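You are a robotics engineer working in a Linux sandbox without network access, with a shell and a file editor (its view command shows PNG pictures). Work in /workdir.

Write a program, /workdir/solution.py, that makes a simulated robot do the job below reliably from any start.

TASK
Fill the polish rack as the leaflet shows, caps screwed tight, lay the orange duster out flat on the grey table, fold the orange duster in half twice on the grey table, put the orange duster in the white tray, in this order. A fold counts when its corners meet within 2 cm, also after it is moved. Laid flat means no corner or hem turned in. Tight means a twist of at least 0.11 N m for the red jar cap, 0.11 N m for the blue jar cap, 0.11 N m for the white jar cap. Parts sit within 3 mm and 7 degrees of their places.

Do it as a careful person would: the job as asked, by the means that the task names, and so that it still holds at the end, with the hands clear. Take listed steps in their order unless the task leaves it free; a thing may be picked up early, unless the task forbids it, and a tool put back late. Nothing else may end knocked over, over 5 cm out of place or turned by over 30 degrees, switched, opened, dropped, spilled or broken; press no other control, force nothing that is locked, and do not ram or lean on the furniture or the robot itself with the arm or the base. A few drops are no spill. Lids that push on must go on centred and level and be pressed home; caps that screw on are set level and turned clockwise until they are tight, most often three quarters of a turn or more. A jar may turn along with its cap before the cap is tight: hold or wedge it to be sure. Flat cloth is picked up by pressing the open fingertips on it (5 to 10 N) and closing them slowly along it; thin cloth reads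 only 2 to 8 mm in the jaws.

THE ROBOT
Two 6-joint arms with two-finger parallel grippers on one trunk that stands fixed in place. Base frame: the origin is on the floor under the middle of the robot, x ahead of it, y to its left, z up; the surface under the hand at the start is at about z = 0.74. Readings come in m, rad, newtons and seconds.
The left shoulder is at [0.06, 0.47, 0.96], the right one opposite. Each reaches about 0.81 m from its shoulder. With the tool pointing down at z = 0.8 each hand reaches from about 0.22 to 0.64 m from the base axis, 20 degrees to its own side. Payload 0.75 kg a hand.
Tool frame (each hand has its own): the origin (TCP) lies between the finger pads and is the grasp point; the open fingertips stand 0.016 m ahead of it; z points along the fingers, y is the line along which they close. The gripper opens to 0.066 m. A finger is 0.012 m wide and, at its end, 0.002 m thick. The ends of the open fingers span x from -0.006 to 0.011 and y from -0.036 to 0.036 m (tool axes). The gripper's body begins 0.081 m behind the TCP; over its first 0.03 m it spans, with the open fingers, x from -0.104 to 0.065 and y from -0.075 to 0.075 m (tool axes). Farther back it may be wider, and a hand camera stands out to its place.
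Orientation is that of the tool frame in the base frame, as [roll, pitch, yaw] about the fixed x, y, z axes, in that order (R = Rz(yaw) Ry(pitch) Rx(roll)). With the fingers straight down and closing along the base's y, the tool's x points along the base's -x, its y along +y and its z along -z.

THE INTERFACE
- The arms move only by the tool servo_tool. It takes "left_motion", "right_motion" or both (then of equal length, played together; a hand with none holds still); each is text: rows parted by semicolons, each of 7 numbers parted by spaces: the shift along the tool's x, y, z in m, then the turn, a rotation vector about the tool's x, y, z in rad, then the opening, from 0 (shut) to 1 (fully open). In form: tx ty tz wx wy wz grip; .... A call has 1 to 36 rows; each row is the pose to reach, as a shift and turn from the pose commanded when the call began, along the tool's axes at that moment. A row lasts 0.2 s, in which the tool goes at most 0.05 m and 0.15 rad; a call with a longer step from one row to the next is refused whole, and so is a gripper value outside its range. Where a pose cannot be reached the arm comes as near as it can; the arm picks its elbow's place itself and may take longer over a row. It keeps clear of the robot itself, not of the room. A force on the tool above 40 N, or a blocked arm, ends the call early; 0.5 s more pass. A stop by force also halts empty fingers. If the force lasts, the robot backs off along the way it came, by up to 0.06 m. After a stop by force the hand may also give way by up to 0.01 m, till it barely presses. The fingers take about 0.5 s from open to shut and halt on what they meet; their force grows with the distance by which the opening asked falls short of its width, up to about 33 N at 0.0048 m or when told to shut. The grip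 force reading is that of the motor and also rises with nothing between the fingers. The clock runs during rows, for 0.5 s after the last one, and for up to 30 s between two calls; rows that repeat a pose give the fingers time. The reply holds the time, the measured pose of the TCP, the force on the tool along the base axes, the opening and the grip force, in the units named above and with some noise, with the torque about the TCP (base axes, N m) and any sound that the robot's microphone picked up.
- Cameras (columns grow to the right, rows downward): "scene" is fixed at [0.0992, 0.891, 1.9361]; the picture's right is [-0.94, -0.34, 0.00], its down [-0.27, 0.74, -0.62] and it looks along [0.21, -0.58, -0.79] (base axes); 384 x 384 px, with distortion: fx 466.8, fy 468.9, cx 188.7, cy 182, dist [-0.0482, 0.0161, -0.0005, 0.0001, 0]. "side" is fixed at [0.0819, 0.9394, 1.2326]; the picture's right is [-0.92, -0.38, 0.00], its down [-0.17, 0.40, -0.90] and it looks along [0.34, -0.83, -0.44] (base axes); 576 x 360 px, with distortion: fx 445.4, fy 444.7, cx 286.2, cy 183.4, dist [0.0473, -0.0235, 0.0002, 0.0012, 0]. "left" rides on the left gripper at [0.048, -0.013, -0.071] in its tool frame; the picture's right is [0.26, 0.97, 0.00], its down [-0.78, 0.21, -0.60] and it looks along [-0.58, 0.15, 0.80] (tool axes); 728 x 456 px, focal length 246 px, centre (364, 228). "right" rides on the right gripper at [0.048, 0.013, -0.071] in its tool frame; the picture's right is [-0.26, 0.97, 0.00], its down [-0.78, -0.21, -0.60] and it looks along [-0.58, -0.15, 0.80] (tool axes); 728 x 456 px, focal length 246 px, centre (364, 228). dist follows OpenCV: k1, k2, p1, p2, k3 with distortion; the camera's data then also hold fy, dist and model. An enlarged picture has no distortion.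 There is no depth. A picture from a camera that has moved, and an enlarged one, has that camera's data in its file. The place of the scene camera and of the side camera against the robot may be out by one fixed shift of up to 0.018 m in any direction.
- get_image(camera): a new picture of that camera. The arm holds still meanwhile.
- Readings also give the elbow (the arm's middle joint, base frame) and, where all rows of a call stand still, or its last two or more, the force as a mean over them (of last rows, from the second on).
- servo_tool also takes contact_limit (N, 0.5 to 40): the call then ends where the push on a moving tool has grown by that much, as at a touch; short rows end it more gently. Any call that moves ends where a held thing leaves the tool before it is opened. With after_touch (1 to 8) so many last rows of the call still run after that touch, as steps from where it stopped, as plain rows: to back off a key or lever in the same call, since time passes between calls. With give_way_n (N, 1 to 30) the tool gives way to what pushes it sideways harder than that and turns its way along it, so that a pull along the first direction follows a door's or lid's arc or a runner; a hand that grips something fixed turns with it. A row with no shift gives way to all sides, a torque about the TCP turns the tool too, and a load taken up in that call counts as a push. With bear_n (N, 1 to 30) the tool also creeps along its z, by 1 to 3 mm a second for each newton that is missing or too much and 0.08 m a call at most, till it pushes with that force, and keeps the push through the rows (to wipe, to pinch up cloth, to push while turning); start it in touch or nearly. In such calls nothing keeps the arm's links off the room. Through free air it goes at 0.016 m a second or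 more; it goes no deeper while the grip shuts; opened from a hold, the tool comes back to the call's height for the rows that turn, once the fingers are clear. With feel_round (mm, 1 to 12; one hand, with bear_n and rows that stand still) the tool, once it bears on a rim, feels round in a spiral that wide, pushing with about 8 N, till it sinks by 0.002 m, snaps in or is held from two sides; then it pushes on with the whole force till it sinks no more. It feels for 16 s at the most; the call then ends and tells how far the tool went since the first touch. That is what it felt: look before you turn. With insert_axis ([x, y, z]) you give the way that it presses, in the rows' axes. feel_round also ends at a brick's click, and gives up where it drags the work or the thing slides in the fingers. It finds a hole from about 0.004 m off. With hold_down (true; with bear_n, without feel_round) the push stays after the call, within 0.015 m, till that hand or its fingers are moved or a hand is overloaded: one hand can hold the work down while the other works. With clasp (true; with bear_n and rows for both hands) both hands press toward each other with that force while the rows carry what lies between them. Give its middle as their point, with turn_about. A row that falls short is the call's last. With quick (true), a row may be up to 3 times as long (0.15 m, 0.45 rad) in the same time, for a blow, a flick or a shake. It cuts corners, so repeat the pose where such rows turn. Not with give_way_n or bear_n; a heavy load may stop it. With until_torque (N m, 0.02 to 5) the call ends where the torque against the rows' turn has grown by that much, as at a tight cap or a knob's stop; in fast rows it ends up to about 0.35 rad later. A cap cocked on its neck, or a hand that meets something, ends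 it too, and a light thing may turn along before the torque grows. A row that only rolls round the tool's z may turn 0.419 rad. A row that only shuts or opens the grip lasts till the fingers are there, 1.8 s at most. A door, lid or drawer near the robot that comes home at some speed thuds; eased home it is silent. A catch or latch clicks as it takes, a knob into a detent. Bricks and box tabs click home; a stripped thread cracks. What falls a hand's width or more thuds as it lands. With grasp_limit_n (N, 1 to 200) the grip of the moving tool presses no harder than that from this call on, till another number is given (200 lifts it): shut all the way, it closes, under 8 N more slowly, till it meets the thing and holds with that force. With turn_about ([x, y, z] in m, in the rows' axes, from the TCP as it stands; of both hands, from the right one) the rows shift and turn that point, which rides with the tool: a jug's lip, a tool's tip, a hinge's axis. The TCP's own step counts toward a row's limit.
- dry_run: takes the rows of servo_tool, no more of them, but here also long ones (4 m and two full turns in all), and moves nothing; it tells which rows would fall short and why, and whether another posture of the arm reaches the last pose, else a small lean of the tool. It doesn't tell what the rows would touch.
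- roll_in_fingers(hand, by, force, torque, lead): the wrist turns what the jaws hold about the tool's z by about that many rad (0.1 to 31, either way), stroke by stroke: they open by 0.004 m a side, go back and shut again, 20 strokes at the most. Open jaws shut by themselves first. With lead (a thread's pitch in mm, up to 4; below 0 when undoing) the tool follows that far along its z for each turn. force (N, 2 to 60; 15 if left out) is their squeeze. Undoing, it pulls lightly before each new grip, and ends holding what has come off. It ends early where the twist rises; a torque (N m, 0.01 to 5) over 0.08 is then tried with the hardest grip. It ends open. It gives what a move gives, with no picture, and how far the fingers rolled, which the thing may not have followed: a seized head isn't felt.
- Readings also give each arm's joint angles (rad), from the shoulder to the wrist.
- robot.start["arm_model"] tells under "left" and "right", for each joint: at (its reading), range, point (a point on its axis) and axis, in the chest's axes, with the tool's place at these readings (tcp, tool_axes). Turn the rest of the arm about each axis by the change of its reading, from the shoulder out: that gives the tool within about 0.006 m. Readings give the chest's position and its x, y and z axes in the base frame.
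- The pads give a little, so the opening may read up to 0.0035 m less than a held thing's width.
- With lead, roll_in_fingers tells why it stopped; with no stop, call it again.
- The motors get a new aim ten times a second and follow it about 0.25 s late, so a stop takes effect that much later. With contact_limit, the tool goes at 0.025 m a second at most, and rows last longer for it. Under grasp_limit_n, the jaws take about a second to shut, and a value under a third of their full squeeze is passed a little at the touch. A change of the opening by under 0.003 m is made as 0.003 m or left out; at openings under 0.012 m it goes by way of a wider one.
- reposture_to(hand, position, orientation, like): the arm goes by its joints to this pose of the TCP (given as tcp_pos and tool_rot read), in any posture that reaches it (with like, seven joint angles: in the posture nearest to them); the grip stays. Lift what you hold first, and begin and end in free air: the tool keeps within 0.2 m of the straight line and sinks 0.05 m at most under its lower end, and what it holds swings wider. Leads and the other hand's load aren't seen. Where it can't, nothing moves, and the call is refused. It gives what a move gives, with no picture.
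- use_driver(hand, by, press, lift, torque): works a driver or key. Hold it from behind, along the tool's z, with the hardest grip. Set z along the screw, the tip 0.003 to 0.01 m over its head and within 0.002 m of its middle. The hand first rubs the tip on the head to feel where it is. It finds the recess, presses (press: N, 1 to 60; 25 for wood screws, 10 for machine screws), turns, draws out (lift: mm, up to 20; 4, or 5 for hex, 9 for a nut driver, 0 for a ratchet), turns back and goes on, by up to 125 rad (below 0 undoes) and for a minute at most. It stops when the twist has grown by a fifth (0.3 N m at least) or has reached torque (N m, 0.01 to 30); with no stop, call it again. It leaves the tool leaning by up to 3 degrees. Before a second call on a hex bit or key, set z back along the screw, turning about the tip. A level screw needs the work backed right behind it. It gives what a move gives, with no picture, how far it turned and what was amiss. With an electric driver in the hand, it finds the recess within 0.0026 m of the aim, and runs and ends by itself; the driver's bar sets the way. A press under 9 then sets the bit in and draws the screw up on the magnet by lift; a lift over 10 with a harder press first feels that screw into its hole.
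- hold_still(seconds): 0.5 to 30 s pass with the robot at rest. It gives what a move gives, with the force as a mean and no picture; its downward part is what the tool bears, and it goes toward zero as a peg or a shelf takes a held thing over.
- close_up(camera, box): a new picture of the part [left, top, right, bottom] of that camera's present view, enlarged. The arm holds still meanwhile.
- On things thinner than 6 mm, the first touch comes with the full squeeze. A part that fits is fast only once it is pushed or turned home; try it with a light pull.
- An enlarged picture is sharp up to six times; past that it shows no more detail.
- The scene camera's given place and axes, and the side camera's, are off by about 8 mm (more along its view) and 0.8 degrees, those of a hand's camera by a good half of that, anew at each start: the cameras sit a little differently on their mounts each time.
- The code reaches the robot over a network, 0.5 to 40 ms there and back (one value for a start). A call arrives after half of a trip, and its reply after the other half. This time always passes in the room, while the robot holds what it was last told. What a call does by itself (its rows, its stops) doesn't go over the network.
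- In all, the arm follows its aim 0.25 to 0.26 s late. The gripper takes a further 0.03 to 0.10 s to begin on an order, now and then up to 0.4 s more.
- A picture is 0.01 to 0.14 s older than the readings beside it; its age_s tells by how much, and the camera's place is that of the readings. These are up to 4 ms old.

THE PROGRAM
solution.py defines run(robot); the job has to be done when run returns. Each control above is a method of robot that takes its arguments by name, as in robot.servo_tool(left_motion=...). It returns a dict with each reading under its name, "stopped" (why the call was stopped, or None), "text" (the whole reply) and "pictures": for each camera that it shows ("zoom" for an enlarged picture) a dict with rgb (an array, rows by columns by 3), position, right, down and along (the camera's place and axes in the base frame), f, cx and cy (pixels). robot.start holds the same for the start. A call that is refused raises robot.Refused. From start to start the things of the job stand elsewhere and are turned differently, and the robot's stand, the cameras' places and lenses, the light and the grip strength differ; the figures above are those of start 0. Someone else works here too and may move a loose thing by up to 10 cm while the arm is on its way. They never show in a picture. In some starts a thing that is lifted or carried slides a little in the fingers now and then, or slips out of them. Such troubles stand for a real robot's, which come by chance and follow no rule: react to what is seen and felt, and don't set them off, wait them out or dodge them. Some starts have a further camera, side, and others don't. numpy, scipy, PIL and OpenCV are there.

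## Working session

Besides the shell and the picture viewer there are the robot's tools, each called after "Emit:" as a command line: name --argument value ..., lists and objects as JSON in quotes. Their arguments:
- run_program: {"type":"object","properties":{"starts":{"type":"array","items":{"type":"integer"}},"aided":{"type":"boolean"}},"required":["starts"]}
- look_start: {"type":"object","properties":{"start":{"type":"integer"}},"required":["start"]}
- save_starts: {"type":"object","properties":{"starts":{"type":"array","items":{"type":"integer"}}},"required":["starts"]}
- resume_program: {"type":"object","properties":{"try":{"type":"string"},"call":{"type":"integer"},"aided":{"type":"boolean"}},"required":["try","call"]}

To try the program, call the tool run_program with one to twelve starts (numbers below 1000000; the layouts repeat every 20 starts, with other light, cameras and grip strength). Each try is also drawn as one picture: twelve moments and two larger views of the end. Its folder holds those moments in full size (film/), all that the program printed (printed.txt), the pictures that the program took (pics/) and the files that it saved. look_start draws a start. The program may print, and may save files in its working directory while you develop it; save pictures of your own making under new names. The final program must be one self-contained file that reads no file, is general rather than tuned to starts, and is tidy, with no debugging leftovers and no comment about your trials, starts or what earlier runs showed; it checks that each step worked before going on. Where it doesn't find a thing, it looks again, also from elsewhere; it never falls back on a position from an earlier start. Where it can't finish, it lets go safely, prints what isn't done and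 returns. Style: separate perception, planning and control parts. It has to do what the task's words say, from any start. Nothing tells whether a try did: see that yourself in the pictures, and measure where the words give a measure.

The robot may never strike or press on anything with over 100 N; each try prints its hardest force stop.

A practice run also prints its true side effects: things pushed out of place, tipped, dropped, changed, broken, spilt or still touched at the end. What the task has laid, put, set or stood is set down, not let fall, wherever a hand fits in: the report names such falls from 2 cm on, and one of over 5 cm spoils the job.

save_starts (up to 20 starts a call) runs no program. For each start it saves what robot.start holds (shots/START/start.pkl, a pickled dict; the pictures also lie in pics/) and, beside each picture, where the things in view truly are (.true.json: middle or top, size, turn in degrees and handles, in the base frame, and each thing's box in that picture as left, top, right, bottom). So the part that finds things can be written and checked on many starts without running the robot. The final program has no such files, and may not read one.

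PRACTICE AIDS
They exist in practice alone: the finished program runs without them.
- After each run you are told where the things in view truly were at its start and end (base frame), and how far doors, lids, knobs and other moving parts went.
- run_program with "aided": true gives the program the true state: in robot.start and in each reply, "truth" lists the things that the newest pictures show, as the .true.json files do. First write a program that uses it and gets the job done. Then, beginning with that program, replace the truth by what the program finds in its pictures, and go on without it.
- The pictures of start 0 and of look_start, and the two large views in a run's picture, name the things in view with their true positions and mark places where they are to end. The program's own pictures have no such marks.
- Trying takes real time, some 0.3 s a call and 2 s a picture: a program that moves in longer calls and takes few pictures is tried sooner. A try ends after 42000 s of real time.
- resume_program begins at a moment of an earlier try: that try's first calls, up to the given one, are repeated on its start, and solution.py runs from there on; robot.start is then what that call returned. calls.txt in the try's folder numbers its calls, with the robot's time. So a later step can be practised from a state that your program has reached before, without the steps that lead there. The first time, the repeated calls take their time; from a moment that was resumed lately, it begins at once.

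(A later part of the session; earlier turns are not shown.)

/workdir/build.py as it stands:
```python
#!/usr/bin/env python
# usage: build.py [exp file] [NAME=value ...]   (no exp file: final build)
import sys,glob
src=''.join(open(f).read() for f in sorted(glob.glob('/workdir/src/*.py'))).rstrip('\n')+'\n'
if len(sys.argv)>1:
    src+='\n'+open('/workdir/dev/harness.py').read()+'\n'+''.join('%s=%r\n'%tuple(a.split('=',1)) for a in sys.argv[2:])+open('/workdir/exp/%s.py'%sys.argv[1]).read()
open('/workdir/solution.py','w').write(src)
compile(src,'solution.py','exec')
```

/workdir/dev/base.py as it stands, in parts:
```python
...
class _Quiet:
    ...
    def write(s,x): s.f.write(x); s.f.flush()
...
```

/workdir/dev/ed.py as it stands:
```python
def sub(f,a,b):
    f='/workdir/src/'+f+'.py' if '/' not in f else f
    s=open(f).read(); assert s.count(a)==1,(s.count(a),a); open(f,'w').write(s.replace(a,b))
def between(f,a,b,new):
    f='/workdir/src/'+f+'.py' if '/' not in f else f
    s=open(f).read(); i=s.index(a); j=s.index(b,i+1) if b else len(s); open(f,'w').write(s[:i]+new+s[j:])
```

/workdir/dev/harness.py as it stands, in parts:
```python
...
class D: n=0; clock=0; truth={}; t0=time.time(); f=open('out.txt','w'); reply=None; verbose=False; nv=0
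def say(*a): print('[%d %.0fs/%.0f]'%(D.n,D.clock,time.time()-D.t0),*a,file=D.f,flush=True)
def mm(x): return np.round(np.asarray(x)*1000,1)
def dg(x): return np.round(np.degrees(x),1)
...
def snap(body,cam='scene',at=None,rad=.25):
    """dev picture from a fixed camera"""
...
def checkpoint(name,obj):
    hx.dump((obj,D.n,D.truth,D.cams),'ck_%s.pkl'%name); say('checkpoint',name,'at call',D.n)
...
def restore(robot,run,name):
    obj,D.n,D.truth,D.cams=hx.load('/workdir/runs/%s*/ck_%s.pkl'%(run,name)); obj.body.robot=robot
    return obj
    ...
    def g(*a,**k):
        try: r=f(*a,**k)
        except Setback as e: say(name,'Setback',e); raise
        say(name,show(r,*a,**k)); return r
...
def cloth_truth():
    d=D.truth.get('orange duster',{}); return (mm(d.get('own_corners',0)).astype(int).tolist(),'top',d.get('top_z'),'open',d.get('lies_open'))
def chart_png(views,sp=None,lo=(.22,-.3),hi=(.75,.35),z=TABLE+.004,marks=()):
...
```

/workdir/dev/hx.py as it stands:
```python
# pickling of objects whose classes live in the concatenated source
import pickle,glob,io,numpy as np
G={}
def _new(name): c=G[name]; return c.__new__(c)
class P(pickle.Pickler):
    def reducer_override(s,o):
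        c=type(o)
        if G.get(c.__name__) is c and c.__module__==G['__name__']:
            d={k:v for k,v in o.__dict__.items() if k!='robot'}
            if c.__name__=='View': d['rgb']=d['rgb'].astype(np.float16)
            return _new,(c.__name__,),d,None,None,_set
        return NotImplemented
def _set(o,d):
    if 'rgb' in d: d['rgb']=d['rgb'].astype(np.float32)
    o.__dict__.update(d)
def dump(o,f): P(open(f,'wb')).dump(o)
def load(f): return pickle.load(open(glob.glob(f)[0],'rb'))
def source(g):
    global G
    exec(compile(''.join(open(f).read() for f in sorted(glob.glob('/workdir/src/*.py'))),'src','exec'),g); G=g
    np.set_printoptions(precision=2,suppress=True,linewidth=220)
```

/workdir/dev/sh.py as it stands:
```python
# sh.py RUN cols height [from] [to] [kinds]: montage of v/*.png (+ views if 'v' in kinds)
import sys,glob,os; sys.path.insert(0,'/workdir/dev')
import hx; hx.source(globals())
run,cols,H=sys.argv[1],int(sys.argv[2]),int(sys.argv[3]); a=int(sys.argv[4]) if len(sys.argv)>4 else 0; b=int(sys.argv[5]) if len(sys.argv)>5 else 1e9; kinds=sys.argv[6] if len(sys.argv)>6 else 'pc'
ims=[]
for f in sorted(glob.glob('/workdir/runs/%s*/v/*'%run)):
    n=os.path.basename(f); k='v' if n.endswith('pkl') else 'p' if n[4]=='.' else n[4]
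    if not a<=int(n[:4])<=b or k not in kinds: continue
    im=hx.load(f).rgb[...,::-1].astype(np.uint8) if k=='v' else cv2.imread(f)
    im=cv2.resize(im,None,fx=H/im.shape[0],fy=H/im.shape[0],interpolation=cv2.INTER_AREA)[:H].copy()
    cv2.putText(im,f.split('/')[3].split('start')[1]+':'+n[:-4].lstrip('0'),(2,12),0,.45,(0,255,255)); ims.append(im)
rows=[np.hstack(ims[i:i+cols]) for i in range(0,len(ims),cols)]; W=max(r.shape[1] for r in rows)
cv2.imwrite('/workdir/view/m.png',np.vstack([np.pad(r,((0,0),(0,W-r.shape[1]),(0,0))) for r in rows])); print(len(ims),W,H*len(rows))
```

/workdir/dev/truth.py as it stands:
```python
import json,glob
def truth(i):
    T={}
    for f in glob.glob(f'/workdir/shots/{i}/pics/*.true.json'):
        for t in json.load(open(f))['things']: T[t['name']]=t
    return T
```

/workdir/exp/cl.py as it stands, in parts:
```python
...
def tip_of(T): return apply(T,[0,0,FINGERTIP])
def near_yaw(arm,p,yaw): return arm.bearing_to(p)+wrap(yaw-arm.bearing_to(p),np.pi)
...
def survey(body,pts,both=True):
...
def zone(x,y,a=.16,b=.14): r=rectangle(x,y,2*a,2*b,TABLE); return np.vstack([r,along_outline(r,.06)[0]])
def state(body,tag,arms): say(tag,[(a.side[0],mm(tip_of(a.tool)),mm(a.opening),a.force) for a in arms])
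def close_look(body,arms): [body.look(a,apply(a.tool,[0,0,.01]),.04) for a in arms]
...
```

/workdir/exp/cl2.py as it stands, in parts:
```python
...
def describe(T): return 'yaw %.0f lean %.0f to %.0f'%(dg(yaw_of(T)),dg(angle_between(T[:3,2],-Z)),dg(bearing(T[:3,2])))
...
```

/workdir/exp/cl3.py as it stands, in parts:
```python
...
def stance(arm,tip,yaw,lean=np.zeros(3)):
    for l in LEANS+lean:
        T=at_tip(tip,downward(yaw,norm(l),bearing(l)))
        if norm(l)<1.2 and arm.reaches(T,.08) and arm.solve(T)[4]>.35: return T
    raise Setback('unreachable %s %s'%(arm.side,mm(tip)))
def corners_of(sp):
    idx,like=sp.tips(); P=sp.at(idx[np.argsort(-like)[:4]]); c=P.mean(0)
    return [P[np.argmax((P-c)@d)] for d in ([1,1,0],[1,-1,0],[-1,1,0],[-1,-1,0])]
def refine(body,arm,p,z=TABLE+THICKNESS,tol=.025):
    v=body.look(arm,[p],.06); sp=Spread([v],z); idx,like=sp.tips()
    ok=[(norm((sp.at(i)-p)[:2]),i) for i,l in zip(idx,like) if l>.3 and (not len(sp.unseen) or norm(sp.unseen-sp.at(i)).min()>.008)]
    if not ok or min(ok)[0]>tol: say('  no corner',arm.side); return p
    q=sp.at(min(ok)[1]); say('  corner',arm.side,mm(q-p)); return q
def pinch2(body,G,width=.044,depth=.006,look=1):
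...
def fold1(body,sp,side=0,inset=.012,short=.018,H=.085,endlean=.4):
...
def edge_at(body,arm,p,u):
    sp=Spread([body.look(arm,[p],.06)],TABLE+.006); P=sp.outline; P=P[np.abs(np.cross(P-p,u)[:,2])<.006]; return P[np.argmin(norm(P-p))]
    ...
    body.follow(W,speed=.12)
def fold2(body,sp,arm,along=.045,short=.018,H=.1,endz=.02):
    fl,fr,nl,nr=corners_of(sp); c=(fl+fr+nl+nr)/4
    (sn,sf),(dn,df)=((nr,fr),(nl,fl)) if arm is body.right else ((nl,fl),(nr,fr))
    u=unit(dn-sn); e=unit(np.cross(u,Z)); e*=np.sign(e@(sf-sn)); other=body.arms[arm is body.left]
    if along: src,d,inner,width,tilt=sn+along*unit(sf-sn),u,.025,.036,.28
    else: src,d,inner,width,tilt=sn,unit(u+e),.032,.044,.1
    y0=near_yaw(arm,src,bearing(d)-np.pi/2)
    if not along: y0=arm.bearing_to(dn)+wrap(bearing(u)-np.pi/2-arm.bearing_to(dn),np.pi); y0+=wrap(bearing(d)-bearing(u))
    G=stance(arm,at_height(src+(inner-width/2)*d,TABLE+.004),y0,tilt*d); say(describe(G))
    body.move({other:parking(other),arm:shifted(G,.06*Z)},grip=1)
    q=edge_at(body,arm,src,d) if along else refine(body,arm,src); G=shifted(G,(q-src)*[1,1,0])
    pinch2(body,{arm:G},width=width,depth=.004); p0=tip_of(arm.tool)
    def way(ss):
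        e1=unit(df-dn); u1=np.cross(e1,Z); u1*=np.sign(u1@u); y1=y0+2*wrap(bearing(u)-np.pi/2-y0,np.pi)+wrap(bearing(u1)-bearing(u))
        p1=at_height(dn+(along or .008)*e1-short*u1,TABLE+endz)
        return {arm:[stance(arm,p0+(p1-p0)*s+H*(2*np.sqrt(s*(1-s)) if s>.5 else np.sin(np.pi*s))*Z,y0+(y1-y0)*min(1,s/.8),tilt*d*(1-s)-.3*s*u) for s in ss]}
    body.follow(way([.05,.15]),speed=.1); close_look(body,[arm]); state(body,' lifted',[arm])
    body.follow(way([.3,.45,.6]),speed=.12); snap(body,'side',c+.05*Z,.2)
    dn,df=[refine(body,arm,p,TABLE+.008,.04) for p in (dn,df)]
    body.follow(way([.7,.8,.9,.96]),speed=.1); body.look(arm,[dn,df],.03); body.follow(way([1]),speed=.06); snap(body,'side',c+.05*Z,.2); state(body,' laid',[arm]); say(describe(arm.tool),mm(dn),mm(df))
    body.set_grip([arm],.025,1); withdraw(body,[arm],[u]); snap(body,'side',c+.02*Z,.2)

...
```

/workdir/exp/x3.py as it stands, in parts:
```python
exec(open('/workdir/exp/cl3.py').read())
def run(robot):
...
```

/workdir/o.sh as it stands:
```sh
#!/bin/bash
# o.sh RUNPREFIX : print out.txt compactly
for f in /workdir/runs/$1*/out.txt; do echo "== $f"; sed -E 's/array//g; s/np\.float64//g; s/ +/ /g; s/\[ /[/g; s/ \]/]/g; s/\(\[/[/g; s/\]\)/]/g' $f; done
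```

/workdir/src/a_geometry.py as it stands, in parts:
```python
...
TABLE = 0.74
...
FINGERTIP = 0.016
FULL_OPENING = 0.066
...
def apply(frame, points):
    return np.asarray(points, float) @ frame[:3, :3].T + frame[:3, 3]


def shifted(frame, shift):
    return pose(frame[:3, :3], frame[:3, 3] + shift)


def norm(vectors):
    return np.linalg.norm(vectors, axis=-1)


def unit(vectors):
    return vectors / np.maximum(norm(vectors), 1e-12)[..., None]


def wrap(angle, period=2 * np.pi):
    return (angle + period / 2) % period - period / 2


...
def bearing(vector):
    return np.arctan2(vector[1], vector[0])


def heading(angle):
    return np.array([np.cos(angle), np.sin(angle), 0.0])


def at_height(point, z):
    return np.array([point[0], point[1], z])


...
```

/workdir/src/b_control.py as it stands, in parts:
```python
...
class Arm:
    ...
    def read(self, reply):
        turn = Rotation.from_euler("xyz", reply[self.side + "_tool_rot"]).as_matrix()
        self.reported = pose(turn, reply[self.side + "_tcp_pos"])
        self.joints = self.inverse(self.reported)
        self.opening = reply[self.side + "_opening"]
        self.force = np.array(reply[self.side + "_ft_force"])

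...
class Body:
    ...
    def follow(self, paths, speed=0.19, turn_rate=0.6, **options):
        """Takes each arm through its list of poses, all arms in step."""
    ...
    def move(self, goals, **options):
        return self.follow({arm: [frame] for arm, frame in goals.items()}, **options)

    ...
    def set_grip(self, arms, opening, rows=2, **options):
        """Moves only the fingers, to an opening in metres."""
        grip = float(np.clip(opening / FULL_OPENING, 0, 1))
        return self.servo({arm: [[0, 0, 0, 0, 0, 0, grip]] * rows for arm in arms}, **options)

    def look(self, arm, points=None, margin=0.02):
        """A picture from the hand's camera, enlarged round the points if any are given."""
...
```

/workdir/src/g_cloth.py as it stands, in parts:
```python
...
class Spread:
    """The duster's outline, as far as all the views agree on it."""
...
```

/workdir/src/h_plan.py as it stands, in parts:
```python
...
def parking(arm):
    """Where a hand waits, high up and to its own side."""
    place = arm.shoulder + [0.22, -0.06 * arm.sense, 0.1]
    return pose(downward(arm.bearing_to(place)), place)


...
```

View /workdir/view/m.png

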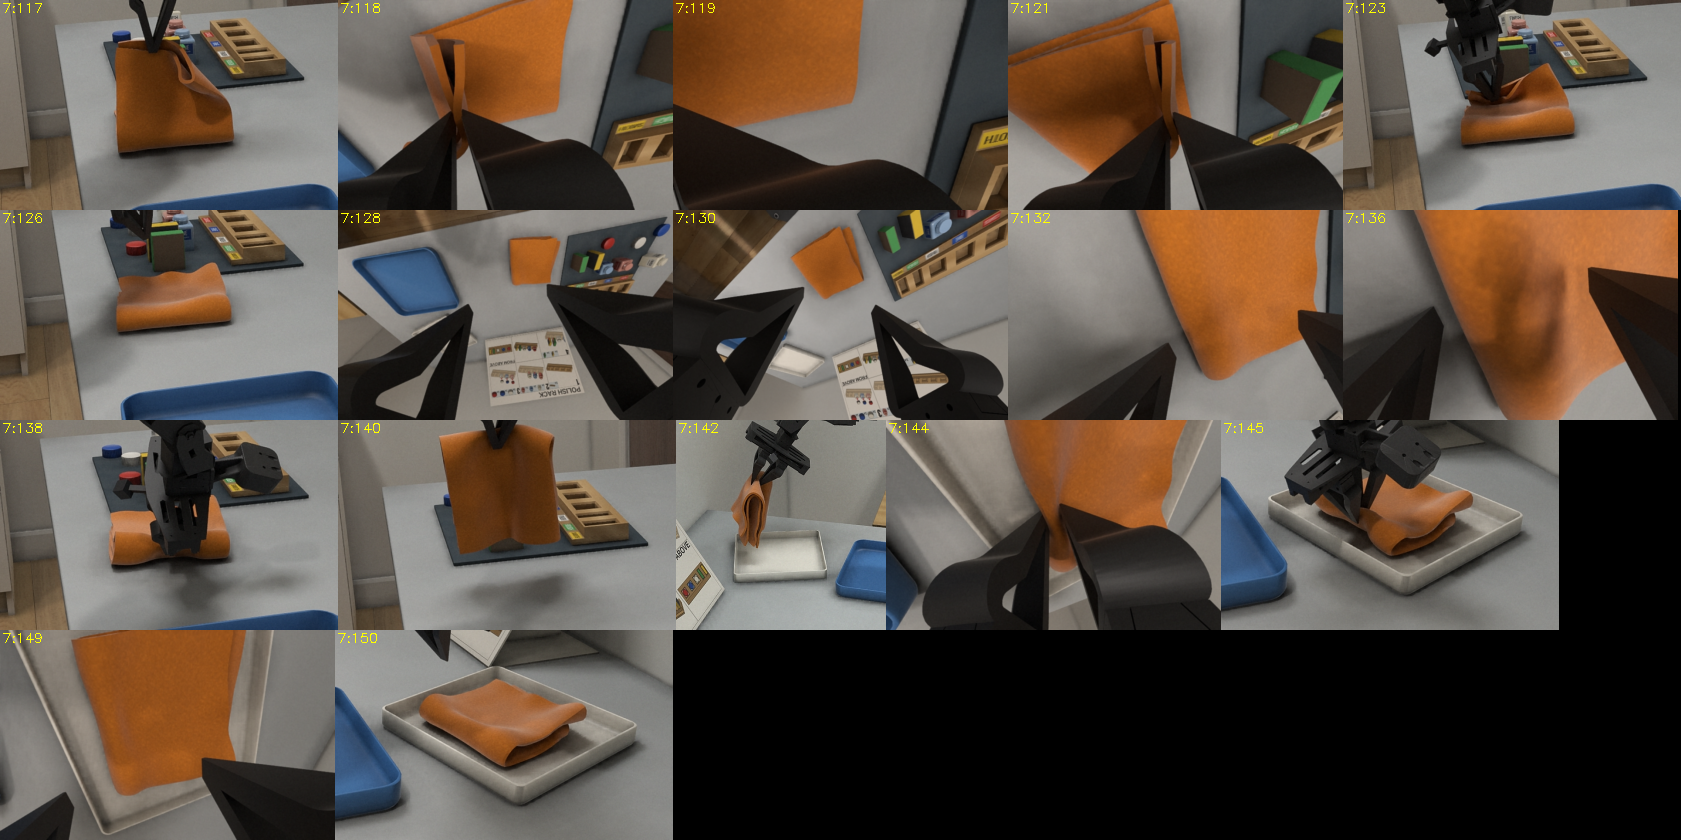

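```bash
cd /workdir
python - <<'EOF'
import sys; sys.path.insert(0,'dev')
from truth import truth
import numpy as np
print(truth(1)['blue dish'])
for i in range(20):
    T=truth(i); g=lambda n:T.get(n,{}); 
    d=g('blue dish'); m=g('hard rubber board'); t=g('grey table'); w=g('linen tray')
    def pos(x): return x.get('middle') or x.get('top')
    def turn(x): return [v for k,v in x.items() if 'turn' in k or 'yaw' in k][0]
    a=np.radians(turn(d)+90); dl=pos(d)[1]+.12*np.cos(a)+.105*abs(np.sin(a)); mr=pos(t)[1]+.31-.145
    print(i,pos(t)[:2],'dish',pos(d)[:2],round(turn(d)+90),'gap %.3f..%.3f = %.3f'%(dl,mr,mr-dl),'tray',pos(w)[:2],round(turn(w)+90))
EOF
cat > exp/x5.py <<'EOF'
exec(open('/workdir/exp/cl3.py').read())
def offsets(dirn):
    C=np.array(D.truth['orange duster']['own_corners']); C=C[np.argsort(C[:,2])]; a=heading(dirn); 
    C0=np.array(D.truth['orange duster']['own_corners']); d=C0-C0[0]
    say('OFFSETS along',mm(d@a),'across',mm(d@np.cross(a,Z)),'z',mm(d[:,2]),'spread',mm(norm((C0[:,None]-C0)[...,:2]).max()))
def carry(body,sp,kind):
    L,arm=body.arms; fl,fr,nl,nr=corners_of(sp); c=(fl+fr+nl+nr)/4; us=unit(np.cross(Z,fr-nr)); offsets(bearing(us))
    if kind=='A': p,u,tilt,width,inset=nr+.22*(fr-nr),us,.55,.06,.016
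    if kind=='B': p,u,tilt,width,inset=nr+.5*(nl-nr),unit(fr-nr),.45,.046,.012
    if kind=='C': p,u,tilt,width,inset=nr+.75*(nl-nr),unit(fr-nr),.45,.046,.012
    y0=near_yaw(arm,p,bearing(u)-np.pi/2); G=stance(arm,at_height(p+inset*u,TABLE+.02),y0,tilt*u); say(describe(G))
    body.move({L:parking(L),arm:shifted(G,.07*Z)},grip=1)
    q=edge_at(body,arm,p,u); say(mm(q-p))
    pinch2(body,{arm:G},width=width,depth=.001,look=2); p0=tip_of(arm.tool)
    body.follow({arm:[stance(arm,p0+.03*Z+.005*u,y0,tilt*u),stance(arm,p0+.09*Z+.03*u,y0,.3*u),stance(arm,p0+.17*Z+.06*u,y0,.1*u)]},speed=.1); state(body,' lifted',[arm]); snap(body,'side',c+.08*Z,.2)
    tray=np.array([.708,-.382,TABLE]); tyaw=np.radians(19); v=heading(tyaw); y1=y0+wrap(tyaw-bearing(u)); tray=tray+np.cross(Z,v)*((p-c)@np.cross(Z,u))
    def at(d,h,l): return stance(arm,at_height(tray+d*v,TABLE+h),y1,l*v)
    body.move({arm:at(.04,.2,.1)},speed=.15,rest=2)
    body.follow({arm:[at(.04,.135,.1),at(.015,.11,.2),at(-.02,.07,.3),at(-.05,.04,.35),at(-.06,.028,.35)]},speed=.08); state(body,' laid',[arm]); snap(body,'side',tray,.2)
    body.set_grip([arm],.035,1); p=tip_of(arm.tool)
    body.follow({arm:[stance(arm,p-.012*v+.03*Z,y1,.3*v),stance(arm,p-.02*v+.12*Z,y1,.3*v)]},speed=.1); body.set_grip([arm],1,1); snap(body,'side',tray,.2); offsets(bearing(us)+wrap(tyaw-bearing(u)))
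def run(robot):
    b=restore(robot,'024_start7','f2'); carry(b.body,b.sp,KIND)
EOF
./build.py x5 KIND=A
```

```text
{'name': 'blue dish', 'centre': [0.398, -0.282, 0.755], 'size': [0.24, 0.21, 0.03], 'yaw': -95.0, 'tilt': 0, 'foot_top_z': [0.74, 0.77]}Traceback (most recent call last):
  File "<stdin>", line 10, in <module>
TypeError: 'NoneType' object is not subscriptable
```

Emit:
resume_program --try "024_start7" --call 130 --aided true

```text
start 7: the program ran to its end; ended at 271 s after 16 calls; force stops 0; side effects: none; picture: runs/025_start7/film.png
truly, at the start (base frame, m): coarse compound jar middle [0.485, 0.348, 0.773], turned -90.0 degrees; fine compound jar middle [0.485, 0.286, 0.773], turned -90.0 degrees; finish compound jar middle [0.492, 0.459, 0.771], turned 99.0 degrees; rough sanding block middle [0.45, 0.193, 0.774], turned -90.0 degrees; smooth sanding block middle [0.45, 0.239, 0.774], turned -90.0 degrees; red jar cap middle [0.415, 0.286, 0.753], turned 90.0 degrees; blue jar cap middle [0.406, 0.444, 0.753], turned -120.0 degrees; white jar cap middle [0.43, 0.389, 0.753], turned -86.0 degrees; orange duster middle [0.408, -0.352, 0.764], its own corners [[0.422, -0.334, 0.747], [0.479, -0.415, 0.75], [0.459, -0.319, 0.789], [0.319, -0.239, 0.782]], 32% lying open; grey table top [0.648, -0.005, 0.74], turned -90.0 degrees; linen tray top [0.708, -0.382, 0.744], turned -71.0 degrees; blue dish middle [0.435, -0.36, 0.755], turned -92.0 degrees; hard rubber board middle [0.51, 0.305, 0.743], turned -90.0 degrees
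truly, at the end (base frame, m): coarse compound jar middle [0.485, 0.348, 0.773], turned -90.0 degrees; fine compound jar middle [0.485, 0.286, 0.773], turned -90.0 degrees; finish compound jar middle [0.492, 0.459, 0.771], turned 99.0 degrees; rough sanding block middle [0.45, 0.193, 0.774], turned -90.0 degrees; smooth sanding block middle [0.45, 0.239, 0.774], turned -90.0 degrees; red jar cap middle [0.415, 0.286, 0.753], turned 90.0 degrees; blue jar cap middle [0.406, 0.444, 0.753], turned -120.0 degrees; white jar cap middle [0.43, 0.389, 0.753], turned -86.0 degrees; orange duster middle [0.695, -0.35, 0.762], its own corners [[0.714, -0.273, 0.747], [0.728, -0.264, 0.773], [0.754, -0.278, 0.756], [0.729, -0.268, 0.759]], 26% lying open; grey table top [0.648, -0.005, 0.74], turned -90.0 degrees; linen tray top [0.708, -0.382, 0.744], turned -71.0 degrees; white tray middle [0.708, -0.382, 0.752], turned -71.0 degrees; blue dish middle [0.435, -0.36, 0.755], turned -92.0 degrees; polish leaflet middle [0.881, -0.001, 0.873], turned -90.0 degrees
```

```bash
cd /workdir && ./build.py x5 KIND=C
```

```text
(no output)
```

Emit:
resume_program --try "024_start7" --call 130 --aided true

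```text
start 7: the program ran to its end; ended at 273 s after 16 calls; force stops 0; side effects: none; picture: runs/026_start7/film.png
truly, at the start (base frame, m): coarse compound jar middle [0.485, 0.348, 0.773], turned -90.0 degrees; fine compound jar middle [0.485, 0.286, 0.773], turned -90.0 degrees; finish compound jar middle [0.492, 0.459, 0.771], turned 99.0 degrees; rough sanding block middle [0.45, 0.193, 0.774], turned -90.0 degrees; smooth sanding block middle [0.45, 0.239, 0.774], turned -90.0 degrees; red jar cap middle [0.415, 0.286, 0.753], turned 90.0 degrees; blue jar cap middle [0.406, 0.444, 0.753], turned -120.0 degrees; white jar cap middle [0.43, 0.389, 0.753], turned -86.0 degrees; orange duster middle [0.408, -0.352, 0.764], its own corners [[0.422, -0.334, 0.747], [0.479, -0.415, 0.75], [0.459, -0.319, 0.789], [0.319, -0.239, 0.782]], 32% lying open; grey table top [0.648, -0.005, 0.74], turned -90.0 degrees; linen tray top [0.708, -0.382, 0.744], turned -71.0 degrees; blue dish middle [0.435, -0.36, 0.755], turned -92.0 degrees; hard rubber board middle [0.51, 0.305, 0.743], turned -90.0 degrees
truly, at the end (base frame, m): coarse compound jar middle [0.485, 0.348, 0.773], turned -90.0 degrees; fine compound jar middle [0.485, 0.286, 0.773], turned -90.0 degrees; finish compound jar middle [0.492, 0.459, 0.771], turned 99.0 degrees; rough sanding block middle [0.45, 0.193, 0.774], turned -90.0 degrees; smooth sanding block middle [0.45, 0.239, 0.774], turned -90.0 degrees; red jar cap middle [0.415, 0.286, 0.753], turned 90.0 degrees; blue jar cap middle [0.406, 0.444, 0.753], turned -120.0 degrees; white jar cap middle [0.43, 0.389, 0.753], turned -86.0 degrees; orange duster middle [0.692, -0.332, 0.759], its own corners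 [[0.6, -0.277, 0.755], [0.616, -0.356, 0.766], [0.621, -0.326, 0.765], [0.6, -0.279, 0.768]], 32% lying open; grey table top [0.648, -0.005, 0.74], turned -90.0 degrees; linen tray top [0.708, -0.382, 0.744], turned -71.0 degrees; white tray middle [0.708, -0.382, 0.752], turned -71.0 degrees; blue dish middle [0.435, -0.36, 0.755], turned -92.0 degrees; polish leaflet middle [0.881, -0.001, 0.873], turned -90.0 degrees
```

```bash
cd /workdir && ./o.sh '02[56]' | cut -c1-300 && python dev/sh.py '02[56]' 5 210 133 200 pv
```

```text
== /workdir/runs/025_start7/out.txt
[130 0s/49] OFFSETS along [0. 10.2 28.7 0.1] across [0. 3.6 15.8 2.] z [0. 22. 6. 6.] spread 32.8
[130 0s/49] yaw -2 lean 32 to 88
[132 248s/52] [0.4 4.2 2.]
[135 252s/55] down [('r', [381.3, -7.1, 756.4], (60.1), [-0.6, -1.8, 8.3])]
[137 254s/62] shut [('r', [382.3, -8. , 753.9], (12.4), [2.5, 2. , 4.6])]
[138 258s/72] lifted [('r', [382.5, 50.4, 923.], (11.8), [-9.4, -15.3, -4.3])]
[141 266s/101] laid [('r', [636.6, -352.1, 766.8], (8.1), [12.1, 2.7, -0.9])]
[146 271s/110] OFFSETS along [0. 16.2 36.2 15.8] across [0. -4. 17.8 0.2] z [0. 26. 9. 12.] spread 40.3
== /workdir/runs/026_start7/out.txt
[130 0s/0] OFFSETS along [0. 10.2 28.7 0.1] across [0. 3.6 15.8 2.] z [0. 22. 6. 6.] spread 32.8
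[130 0s/0] yaw 88 lean 31 to 15
[132 250s/4] [-11.6 1.2 2.]
[135 253s/11] down [('r', [385.4, 93.3, 758.], (45.9), [-1.9, -2.1, 8.3])]
[137 255s/22] shut [('r', [386.2, 91.5, 752.1], (10.5), [-1.4, -0.6, 4.4])]
[138 259s/35] lifted [('r', [443.7, 89.2, 911.1], (4.7), [0.3, -0.8, -4.8])]
[141 268s/71] laid [('r', [637.8, -358.3, 764.5], (4.3), [13.1, 3. , -2.])]
[146 273s/82] OFFSETS along [0. -79.9 -53.2 -1.9] across [0. -10.6 3.9 -0.7] z [0. 11. 10. 13.] spread 80.6
8 1684 420
```

View /workdir/view/m.png

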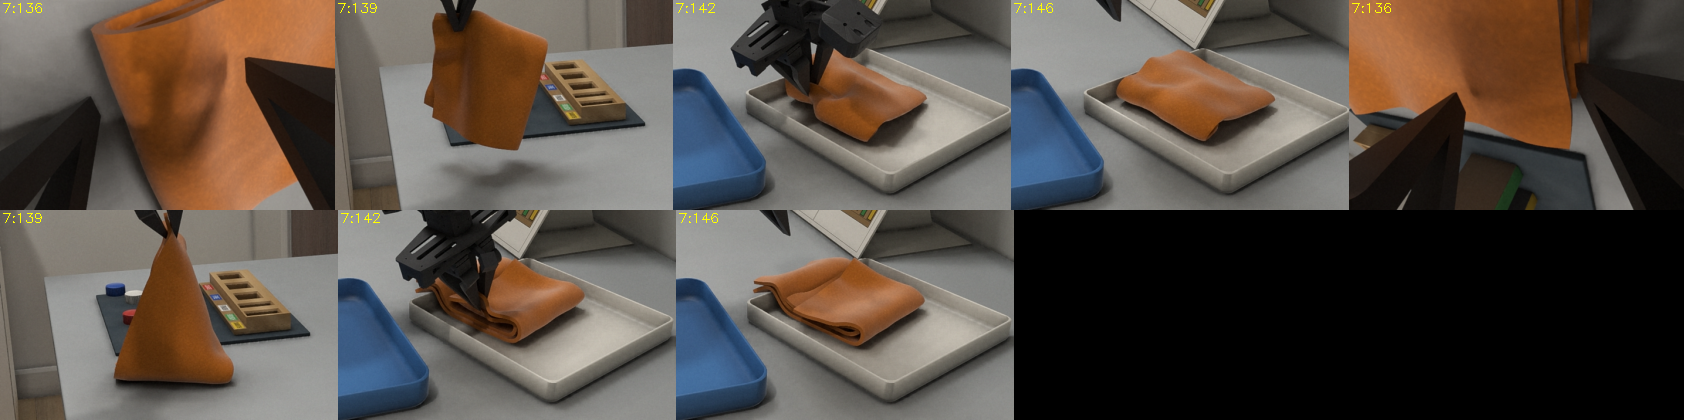

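```bash
cd /workdir && python - <<'EOF'
import sys; sys.path.insert(0,'dev')
from truth import truth
import numpy as np
for i in range(20):
    T=truth(i); g=lambda n:T.get(n,{}); 
    d=g('blue dish'); t=g('grey table'); w=g('linen tray')
    def pos(x): return x.get('centre') or x.get('top') or x.get('top_centre') or [v for v in x.values() if isinstance(v,list)][0]
    a=np.radians(d['yaw']+90); dl=pos(d)[1]+.12*np.cos(a)+.105*abs(np.sin(a)); mr=pos(t)[1]+.31-.145
    print(i,pos(t)[:2],'dish',pos(d)[:2],round(d['yaw']+90),'gap %.3f..%.3f = %.3f'%(dl,mr,mr-dl),'tray',pos(w)[:2],round(w['yaw']+90))
EOF
python - <<'EOF'
import sys; sys.path.insert(0,'/workdir/dev')
from ed import *
f='exp/x5.py'
sub(f,"    y0=near_yaw","    if kind in 'DE': p,u,tilt,width,inset=nr+.45*(fr-nr),us,.6,.064,.022\n    y0=near_yaw")
sub(f,"    pinch2(body,{arm:G},width=width,depth=.001,look=2); p0","""    T=shifted(G,(TABLE-min(apply(G,[0,s*width/2,FINGERTIP])[2] for s in (-1,1)))*Z)
    body.move({arm:shifted(T,.03*Z-.005*u)},grip=width/FULL_OPENING); body.move({arm:shifted(T,.001*Z)},speed=.04,rest=1); state(body,' down',[arm]); close_look(body,[arm])
    end=.017 if kind=='D' else .0; ws=[.052,.04,.028,.017]
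    for w in ws: body.move({arm:shifted(T,-(width-w)/2*np.sin(tilt)*Z*.8+(width-w)*.25*u)},grip=w/FULL_OPENING,speed=.04,rest=1)
    if not end: body.set_grip([arm],0,1)
    state(body,' shut',[arm]); say(D.reply['right_grasp_force']); close_look(body,[arm]); p0""")
EOF
./build.py x5 KIND=D
```

```text
0 [0.598, 0.045] dish [0.398, -0.204] 4 gap -0.077..0.210 = 0.287 tray [0.657, -0.304] -6
1 [0.598, 0.045] dish [0.398, -0.282] -5 gap -0.153..0.210 = 0.363 tray [0.649, -0.305] 8
2 [0.648, -0.005] dish [0.437, -0.371] 8 gap -0.238..0.160 = 0.398 tray [0.695, -0.39] 1
3 [0.648, -0.005] dish [0.448, -0.367] -1 gap -0.245..0.160 = 0.405 tray [0.684, -0.386] 0
4 [0.598, -0.055] dish [0.396, -0.397] 0 gap -0.277..0.110 = 0.387 tray [0.652, -0.408] -6
5 [0.598, 0.045] dish [0.382, -0.303] -3 gap -0.178..0.210 = 0.388 tray [0.649, -0.317] 15
6 [0.648, -0.005] dish [0.434, -0.222] -2 gap -0.098..0.160 = 0.258 tray [0.699, -0.365] -14
7 [0.648, -0.005] dish [0.435, -0.36] -2 gap -0.236..0.160 = 0.396 tray [0.708, -0.382] 19
8 [0.598, 0.045] dish [0.408, -0.18] -1 gap -0.058..0.210 = 0.268 tray [0.65, -0.311] -6
9 [0.648, -0.005] dish [0.439, -0.354] -1 gap -0.232..0.160 = 0.392 tray [0.708, -0.369] -11
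10 [0.598, 0.045] dish [0.403, -0.318] -4 gap -0.191..0.210 = 0.401 tray [0.659, -0.329] 6
11 [0.648, -0.005] dish [0.432, -0.297] 0 gap -0.177..0.160 = 0.337 tray [0.695, -0.361] -9
12 [0.598, -0.055] dish [0.412, -0.41] -1 gap -0.288..0.110 = 0.398 tray [0.657, -0.419] -7
13 [0.648, -0.005] dish [0.448, -0.319] 7 gap -0.187..0.160 = 0.347 tray [0.7, -0.362] -5
14 [0.598, -0.055] dish [0.4, -0.375] 3 gap -0.250..0.110 = 0.360 tray [0.648, -0.439] 8
15 [0.598, -0.055] dish [0.396, -0.41] -4 gap -0.283..0.110 = 0.393 tray [0.653, -0.422] -8
16 [0.598, 0.045] dish [0.402, -0.299] -1 gap -0.177..0.210 = 0.387 tray [0.646, -0.308] 2
17 [0.598, -0.055] dish [0.385, -0.371] 3 gap -0.246..0.110 = 0.356 tray [0.638, -0.409] 0
18 [0.648, -0.005] dish [0.459, -0.26] -7 gap -0.128..0.160 = 0.288 tray [0.71, -0.387] 3
19 [0.598, 0.145] dish [0.392, -0.131] 2 gap -0.007..0.310 = 0.317 tray [0.625, -0.195] 0
```

Emit:
resume_program --try "024_start7" --call 130 --aided true

```text
start 7: the program ran to its end; ended at 272 s after 19 calls; force stops 0; side effects: none; picture: runs/027_start7/film.png
truly, at the start (base frame, m): coarse compound jar middle [0.485, 0.348, 0.773], turned -90.0 degrees; fine compound jar middle [0.485, 0.286, 0.773], turned -90.0 degrees; finish compound jar middle [0.492, 0.459, 0.771], turned 99.0 degrees; rough sanding block middle [0.45, 0.193, 0.774], turned -90.0 degrees; smooth sanding block middle [0.45, 0.239, 0.774], turned -90.0 degrees; red jar cap middle [0.415, 0.286, 0.753], turned 90.0 degrees; blue jar cap middle [0.406, 0.444, 0.753], turned -120.0 degrees; white jar cap middle [0.43, 0.389, 0.753], turned -86.0 degrees; orange duster middle [0.408, -0.352, 0.764], its own corners [[0.422, -0.334, 0.747], [0.479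, -0.415, 0.75], [0.459, -0.319, 0.789], [0.319, -0.239, 0.782]], 32% lying open; grey table top [0.648, -0.005, 0.74], turned -90.0 degrees; linen tray top [0.708, -0.382, 0.744], turned -71.0 degrees; blue dish middle [0.435, -0.36, 0.755], turned -92.0 degrees; hard rubber board middle [0.51, 0.305, 0.743], turned -90.0 degrees
truly, at the end (base frame, m): coarse compound jar middle [0.485, 0.348, 0.773], turned -90.0 degrees; fine compound jar middle [0.485, 0.286, 0.773], turned -90.0 degrees; finish compound jar middle [0.492, 0.459, 0.771], turned 99.0 degrees; rough sanding block middle [0.45, 0.193, 0.774], turned -90.0 degrees; smooth sanding block middle [0.45, 0.239, 0.774], turned -90.0 degrees; red jar cap middle [0.415, 0.286, 0.753], turned 90.0 degrees; blue jar cap middle [0.406, 0.444, 0.753], turned -120.0 degrees; white jar cap middle [0.43, 0.389, 0.753], turned -86.0 degrees; orange duster middle [0.699, -0.367, 0.76], its own corners [[0.734, -0.289, 0.747], [0.735, -0.287, 0.77], [0.754, -0.29, 0.758], [0.746, -0.288, 0.751]], 26% lying open; grey table top [0.648, -0.005, 0.74], turned -90.0 degrees; linen tray top [0.708, -0.382, 0.744], turned -71.0 degrees; white tray middle [0.708, -0.382, 0.752], turned -71.0 degrees; blue dish middle [0.435, -0.36, 0.755], turned -92.0 degrees
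```

```bash
cd /workdir && ./o.sh '027' | cut -c1-300 && python dev/sh.py '027' 5 210 133 200 pv
```

```text
== /workdir/runs/027_start7/out.txt
[130 0s/0] OFFSETS along [0. 10.2 28.7 0.1] across [0. 3.6 15.8 2.] z [0. 22. 6. 6.] spread 32.8
[130 0s/0] yaw -2 lean 34 to 88
[132 248s/3] [0.7 2.6 2.]
[134 251s/6] down [('r', [415. , -1.8, 760.8], (65.4), [-5.8, -7. , 2.8])]
[139 255s/18] shut [('r', [416.2, 10.7, 750.4], (16.1), [-6.9, -7.4, 5.3])]
[139 255s/18] 3.8
[141 258s/30] lifted [('r', [417.3, 69.7, 913.4], (15.5), [-11.8, -17.3, -3.3])]
[144 268s/59] laid [('r', [645.8, -385.8, 762.2], (17.4), [13. , 3.2, 0.1])]
[149 272s/67] OFFSETS along [0. 1.6 18.6 11.7] across [0. -1.6 7.5 3.] z [0. 23. 11. 4.] spread 20.0
5 1684 210
```

View /workdir/view/m.png

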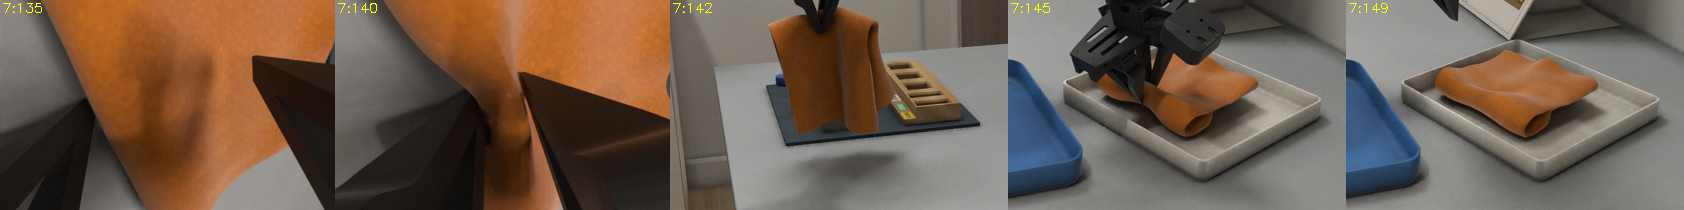

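```bash
cd /workdir
python - <<'EOF'
import sys; sys.path.insert(0,'/workdir/dev')
from ed import *
f='exp/cl3.py'
sub(f,"    dn,df=[refine(body,arm,p,TABLE+.008,.04) for p in (dn,df)]\n","""    v=body.look(arm,[dn,df],.04); s2=Spread([v],TABLE+.007); e0=unit(df-dn); P=s2.outline; t=(P-dn)@e0; off=(P-dn)@u
    ok=(t>.02)&(t<norm(df-dn)-.025)&(np.abs(off)<.03)
    if len(s2.unseen): ok&=norm(P[:,None]-s2.unseen).min(1)>.004
    k=np.polyfit(t[ok],off[ok],1); say('edge',ok.sum(),mm(k[1]),dg(k[0])); w=norm(df-dn); dn=dn+k[1]*u; df=df+(k[1]+k[0]*w)*u
""")
sub(f,"short=.018,H=.1,endz=.02","short=.034,H=.1,endz=.02")
s=open('exp/x5.py').read(); a=s.index('def offsets'); b=s.index('def carry')
open(f,'a').write(s[a:b])
EOF
cat > exp/x3.py <<'EOF'
exec(open('/workdir/exp/cl3.py').read())
def run(robot):
    b=restore(robot,'017_start7','s2'); body=b.body; y=-.03; xn=.35
    sp=Spread([hx.load('/workdir/runs/017*/v/%04d.pkl'%k) for k in (85,87)])
    fold1(body,sp,side=.008,short=.016)
    b.sp=sp=survey(body,zone(.41,y,.08)); checkpoint('f1',b)
    fold2(body,sp,body.right)
    b.sp=sp=survey(body,zone(.41,y,.08)); checkpoint('f2',b); offsets(np.pi/2-.1)
EOF
./build.py x3
```

```text
(no output)
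```

Emit:
resume_program --try "017_start7" --call 87 --aided true

```text
start 7: the program ran to its end; ended at 245 s after 43 calls; force stops 0; side effects: none; picture: runs/028_start7/film.png
truly, at the start (base frame, m): coarse compound jar middle [0.485, 0.348, 0.773], turned -90.0 degrees; fine compound jar middle [0.485, 0.286, 0.773], turned -90.0 degrees; finish compound jar middle [0.492, 0.459, 0.771], turned 99.0 degrees; rough sanding block middle [0.45, 0.193, 0.774], turned -90.0 degrees; smooth sanding block middle [0.45, 0.239, 0.774], turned -90.0 degrees; red jar cap middle [0.415, 0.286, 0.753], turned 90.0 degrees; blue jar cap middle [0.406, 0.444, 0.753], turned -120.0 degrees; white jar cap middle [0.43, 0.389, 0.753], turned -86.0 degrees; orange duster middle [0.408, -0.352, 0.764], its own corners [[0.422, -0.334, 0.747], [0.479, -0.415, 0.75], [0.459, -0.319, 0.789], [0.319, -0.239, 0.782]], 32% lying open; grey table top [0.648, -0.005, 0.74], turned -90.0 degrees; linen tray top [0.708, -0.382, 0.744], turned -71.0 degrees; blue dish middle [0.435, -0.36, 0.755], turned -92.0 degrees; hard rubber board middle [0.51, 0.305, 0.743], turned -90.0 degrees
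truly, at the end (base frame, m): coarse compound jar middle [0.485, 0.348, 0.773], turned -90.0 degrees; fine compound jar middle [0.485, 0.286, 0.773], turned -90.0 degrees; finish compound jar middle [0.492, 0.459, 0.771], turned 99.0 degrees; rough sanding block middle [0.45, 0.193, 0.774], turned -90.0 degrees; smooth sanding block middle [0.45, 0.239, 0.774], turned -90.0 degrees; red jar cap middle [0.415, 0.286, 0.753], turned 90.0 degrees; blue jar cap middle [0.406, 0.444, 0.753], turned -120.0 degrees; white jar cap middle [0.43, 0.389, 0.753], turned -86.0 degrees; orange duster middle [0.393, 0.053, 0.751], its own corners [[0.322, 0.113, 0.743], [0.328, 0.105, 0.765], [0.334, 0.124, 0.754], [0.327, 0.122, 0.744]], 28% lying open; grey table top [0.648, -0.005, 0.74], turned -90.0 degrees; linen tray top [0.708, -0.382, 0.744], turned -71.0 degrees; hard rubber board middle [0.51, 0.305, 0.743], turned -90.0 degrees; blue dish middle [0.435, -0.36, 0.755], turned -92.0 degrees; beech polish rack middle [0.58, 0.305, 0.759], turned -90.0 degrees
```

```bash
cd /workdir && ./o.sh '028' | cut -c1-300 && python dev/sh.py '028' 4 230 108 200 pc
```

```text
== /workdir/runs/028_start7/out.txt
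[89 188s/3] corner left [2.6 4.4 0.]
[90 188s/3] corner right [0.9 -1.2 0.]
[90 188s/3] pinch ['yaw -49 lean 29 to -49', 'yaw 38 lean 12 to 38']
[93 191s/7] down [('l', [610.9, 83. , 745.6], (43.7), [-8.9, 5.7, 12.]), ('r', [600.1, -164.1, 744.], (44.0), [7.7, 3.5, 13.1])]
[94 198s/24] shut [('l', [609.2, 76.7, 745.6], (2.8), [1.3, -2.8, 10.2]), ('r', [596.9, -158.2, 744.3], (3.7), [-4.4, 0.4, 10.4])]
[96 202s/36] mid [('l', [431.1, 95. , 806.6], (2.5), [6.7, -11.2, -3.3]), ('r', [419. , -147.2, 804.4], (3.4), [6.7, 11.7, -1.7])]
[97 202s/37] corner left [-8.2 6.9 0.]
[98 202s/38] corner right [-0.4 -3. 0.]
[101 206s/47] laid [('l', [365.7, 105.9, 759.], (3.4), [1.9, -13.6, 2.4]), ('r', [360.9, -144.7, 758.1], (2.8), [0.6, 11.1, 3.3])]
[101 206s/47] [347.5 109.2 744.] [343.1 -164.1 744.]
[101 206s/47] ['yaw -133 lean 18 to -52', 'yaw 141 lean 18 to 47']
[108 220s/66] survey 2 area 0.50 unseen 0 [(345, -165, (0.95)), (475, -149, (1.0)), (452, 111, (0.93)), (324, 111, (0.53))] 
 truth [[320, 110, 743], [349, -164, 743], [345, -144, 754], [328, 120, 745]], 'top', 0.758, 'open', 0.52)
[108 220s/66] checkpoint f1 at call 108
[108 220s/66] yaw 4 lean 16 to 94
[113 226s/71] down [('r', [390.3, -152. , 745.2], (35.7), [-6.1, -7.5, 16.6])]
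[114 228s/75] shut [('r', [392. , -150.6, 743.9], (9.6), [-4. , -5.1, 14.2])]
[116 229s/79] lifted [('r', [385.1, -118.3, 784.7], (4.3), [-0.8, -0.8, -6.3])]
[119 232s/86] edge 37 2.7 -2.1
[123 235s/97] laid [('r', [371.1, 76.1, 758.1], (4.3), [5.7, 10.3, 8.2])]
[123 235s/97] yaw -2 lean 15 to 41 [324.7 114.2 744.] [452.6 109.2 744.]
[130 245s/109] survey 2 area 0.28 unseen 0 [(459, -17, (0.68)), (461, 105, (0.46)), (325, 115, (0.57)), (324, -30, (0.99))] 
 truth [[322, 113, 743], [328, 105, 765], [334, 124, 754], [327, 122, 744]], 'top', 0.78, 'open', 0.28)
[130 245s/109] checkpoint f2 at call 130
[130 245s/109] OFFSETS along [0. -7.4 12.1 9.5] across [0. 6.8 10.8 4.1] z [0. 22. 11. 1.] spread 19.9
5 1392 460
```

View /workdir/view/m.png

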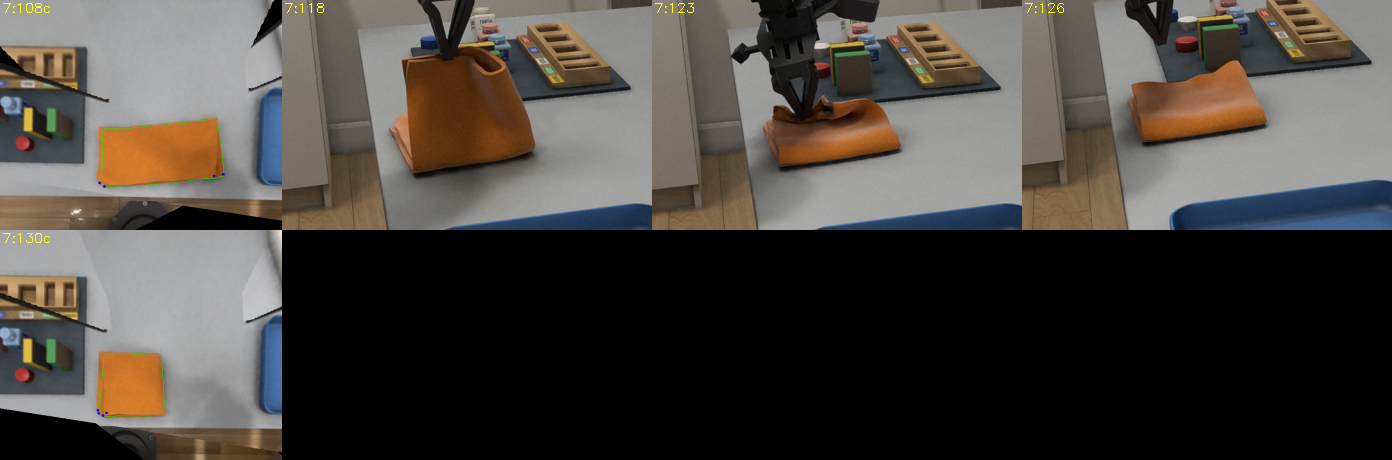

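```bash
cd /workdir
cat > exp/x6.py <<'EOF'
exec(open('/workdir/exp/cl3.py').read())
def wipe(body,arm,p,u,z,length,lean=0):
    y0=near_yaw(arm,p,bearing(u)-np.pi/2); T=stance(arm,at_height(p,z),y0,lean*u)
    body.move({arm:shifted(T,.04*Z)},grip=0); body.move({arm:shifted(T,.015*Z)},speed=.06); body.move({arm:T},speed=.04,rest=1); state(body,' down',[arm])
    body.move({arm:shifted(T,length*u)},speed=.03,rest=1); state(body,' wiped',[arm]); close_look(body,[arm])
    body.move({arm:shifted(T,length*u+.05*Z)},speed=.08,rest=2); body.look(arm,[p+.02*u],.06); offsets(np.pi/2); say(cloth_truth())
def run(robot):
    b=restore(robot,'028_start7','f2'); body=b.body; L,R=body.arms; offsets(np.pi/2)
    body.move({L:parking(L)})
    wipe(body,R,np.array([.35,.05,0]),Y,.759,.015)
    wipe(body,R,np.array([.35,.05,0]),Y,.753,.015)
    wipe(body,R,np.array([.35,.0,0]),Y,.756,.02)
EOF
./build.py x6
```

```text
(no output)
```

Emit:
resume_program --try "028_start7" --call 130 --aided true

```text
start 7: the program ran to its end; ended at 271 s after 22 calls; force stops 0; side effects: none; picture: runs/029_start7/film.png
truly, at the start (base frame, m): coarse compound jar middle [0.485, 0.348, 0.773], turned -90.0 degrees; fine compound jar middle [0.485, 0.286, 0.773], turned -90.0 degrees; finish compound jar middle [0.492, 0.459, 0.771], turned 99.0 degrees; rough sanding block middle [0.45, 0.193, 0.774], turned -90.0 degrees; smooth sanding block middle [0.45, 0.239, 0.774], turned -90.0 degrees; red jar cap middle [0.415, 0.286, 0.753], turned 90.0 degrees; blue jar cap middle [0.406, 0.444, 0.753], turned -120.0 degrees; white jar cap middle [0.43, 0.389, 0.753], turned -86.0 degrees; orange duster middle [0.408, -0.352, 0.764], its own corners [[0.422,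 -0.334, 0.747], [0.479, -0.415, 0.75], [0.459, -0.319, 0.789], [0.319, -0.239, 0.782]], 32% lying open; grey table top [0.648, -0.005, 0.74], turned -90.0 degrees; linen tray top [0.708, -0.382, 0.744], turned -71.0 degrees; blue dish middle [0.435, -0.36, 0.755], turned -92.0 degrees; hard rubber board middle [0.51, 0.305, 0.743], turned -90.0 degrees
truly, at the end (base frame, m): coarse compound jar middle [0.485, 0.348, 0.773], turned -90.0 degrees; fine compound jar middle [0.485, 0.286, 0.773], turned -90.0 degrees; finish compound jar middle [0.492, 0.459, 0.771], turned 99.0 degrees; rough sanding block middle [0.45, 0.193, 0.774], turned -90.0 degrees; smooth sanding block middle [0.45, 0.239, 0.774], turned -90.0 degrees; red jar cap middle [0.415, 0.286, 0.753], turned 90.0 degrees; blue jar cap middle [0.406, 0.444, 0.753], turned -120.0 degrees; white jar cap middle [0.43, 0.389, 0.753], turned -86.0 degrees; orange duster middle [0.393, 0.077, 0.751], its own corners [[0.34, 0.152, 0.743], [0.343, 0.144, 0.765], [0.355, 0.16, 0.754], [0.347, 0.16, 0.744]], 28% lying open; grey table top [0.648, -0.005, 0.74], turned -90.0 degrees; linen tray top [0.708, -0.382, 0.744], turned -71.0 degrees; hard rubber board middle [0.51, 0.305, 0.743], turned -90.0 degrees; beech polish rack middle [0.58, 0.305, 0.759], turned -90.0 degrees; blue dish middle [0.435, -0.36, 0.755], turned -92.0 degrees
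```

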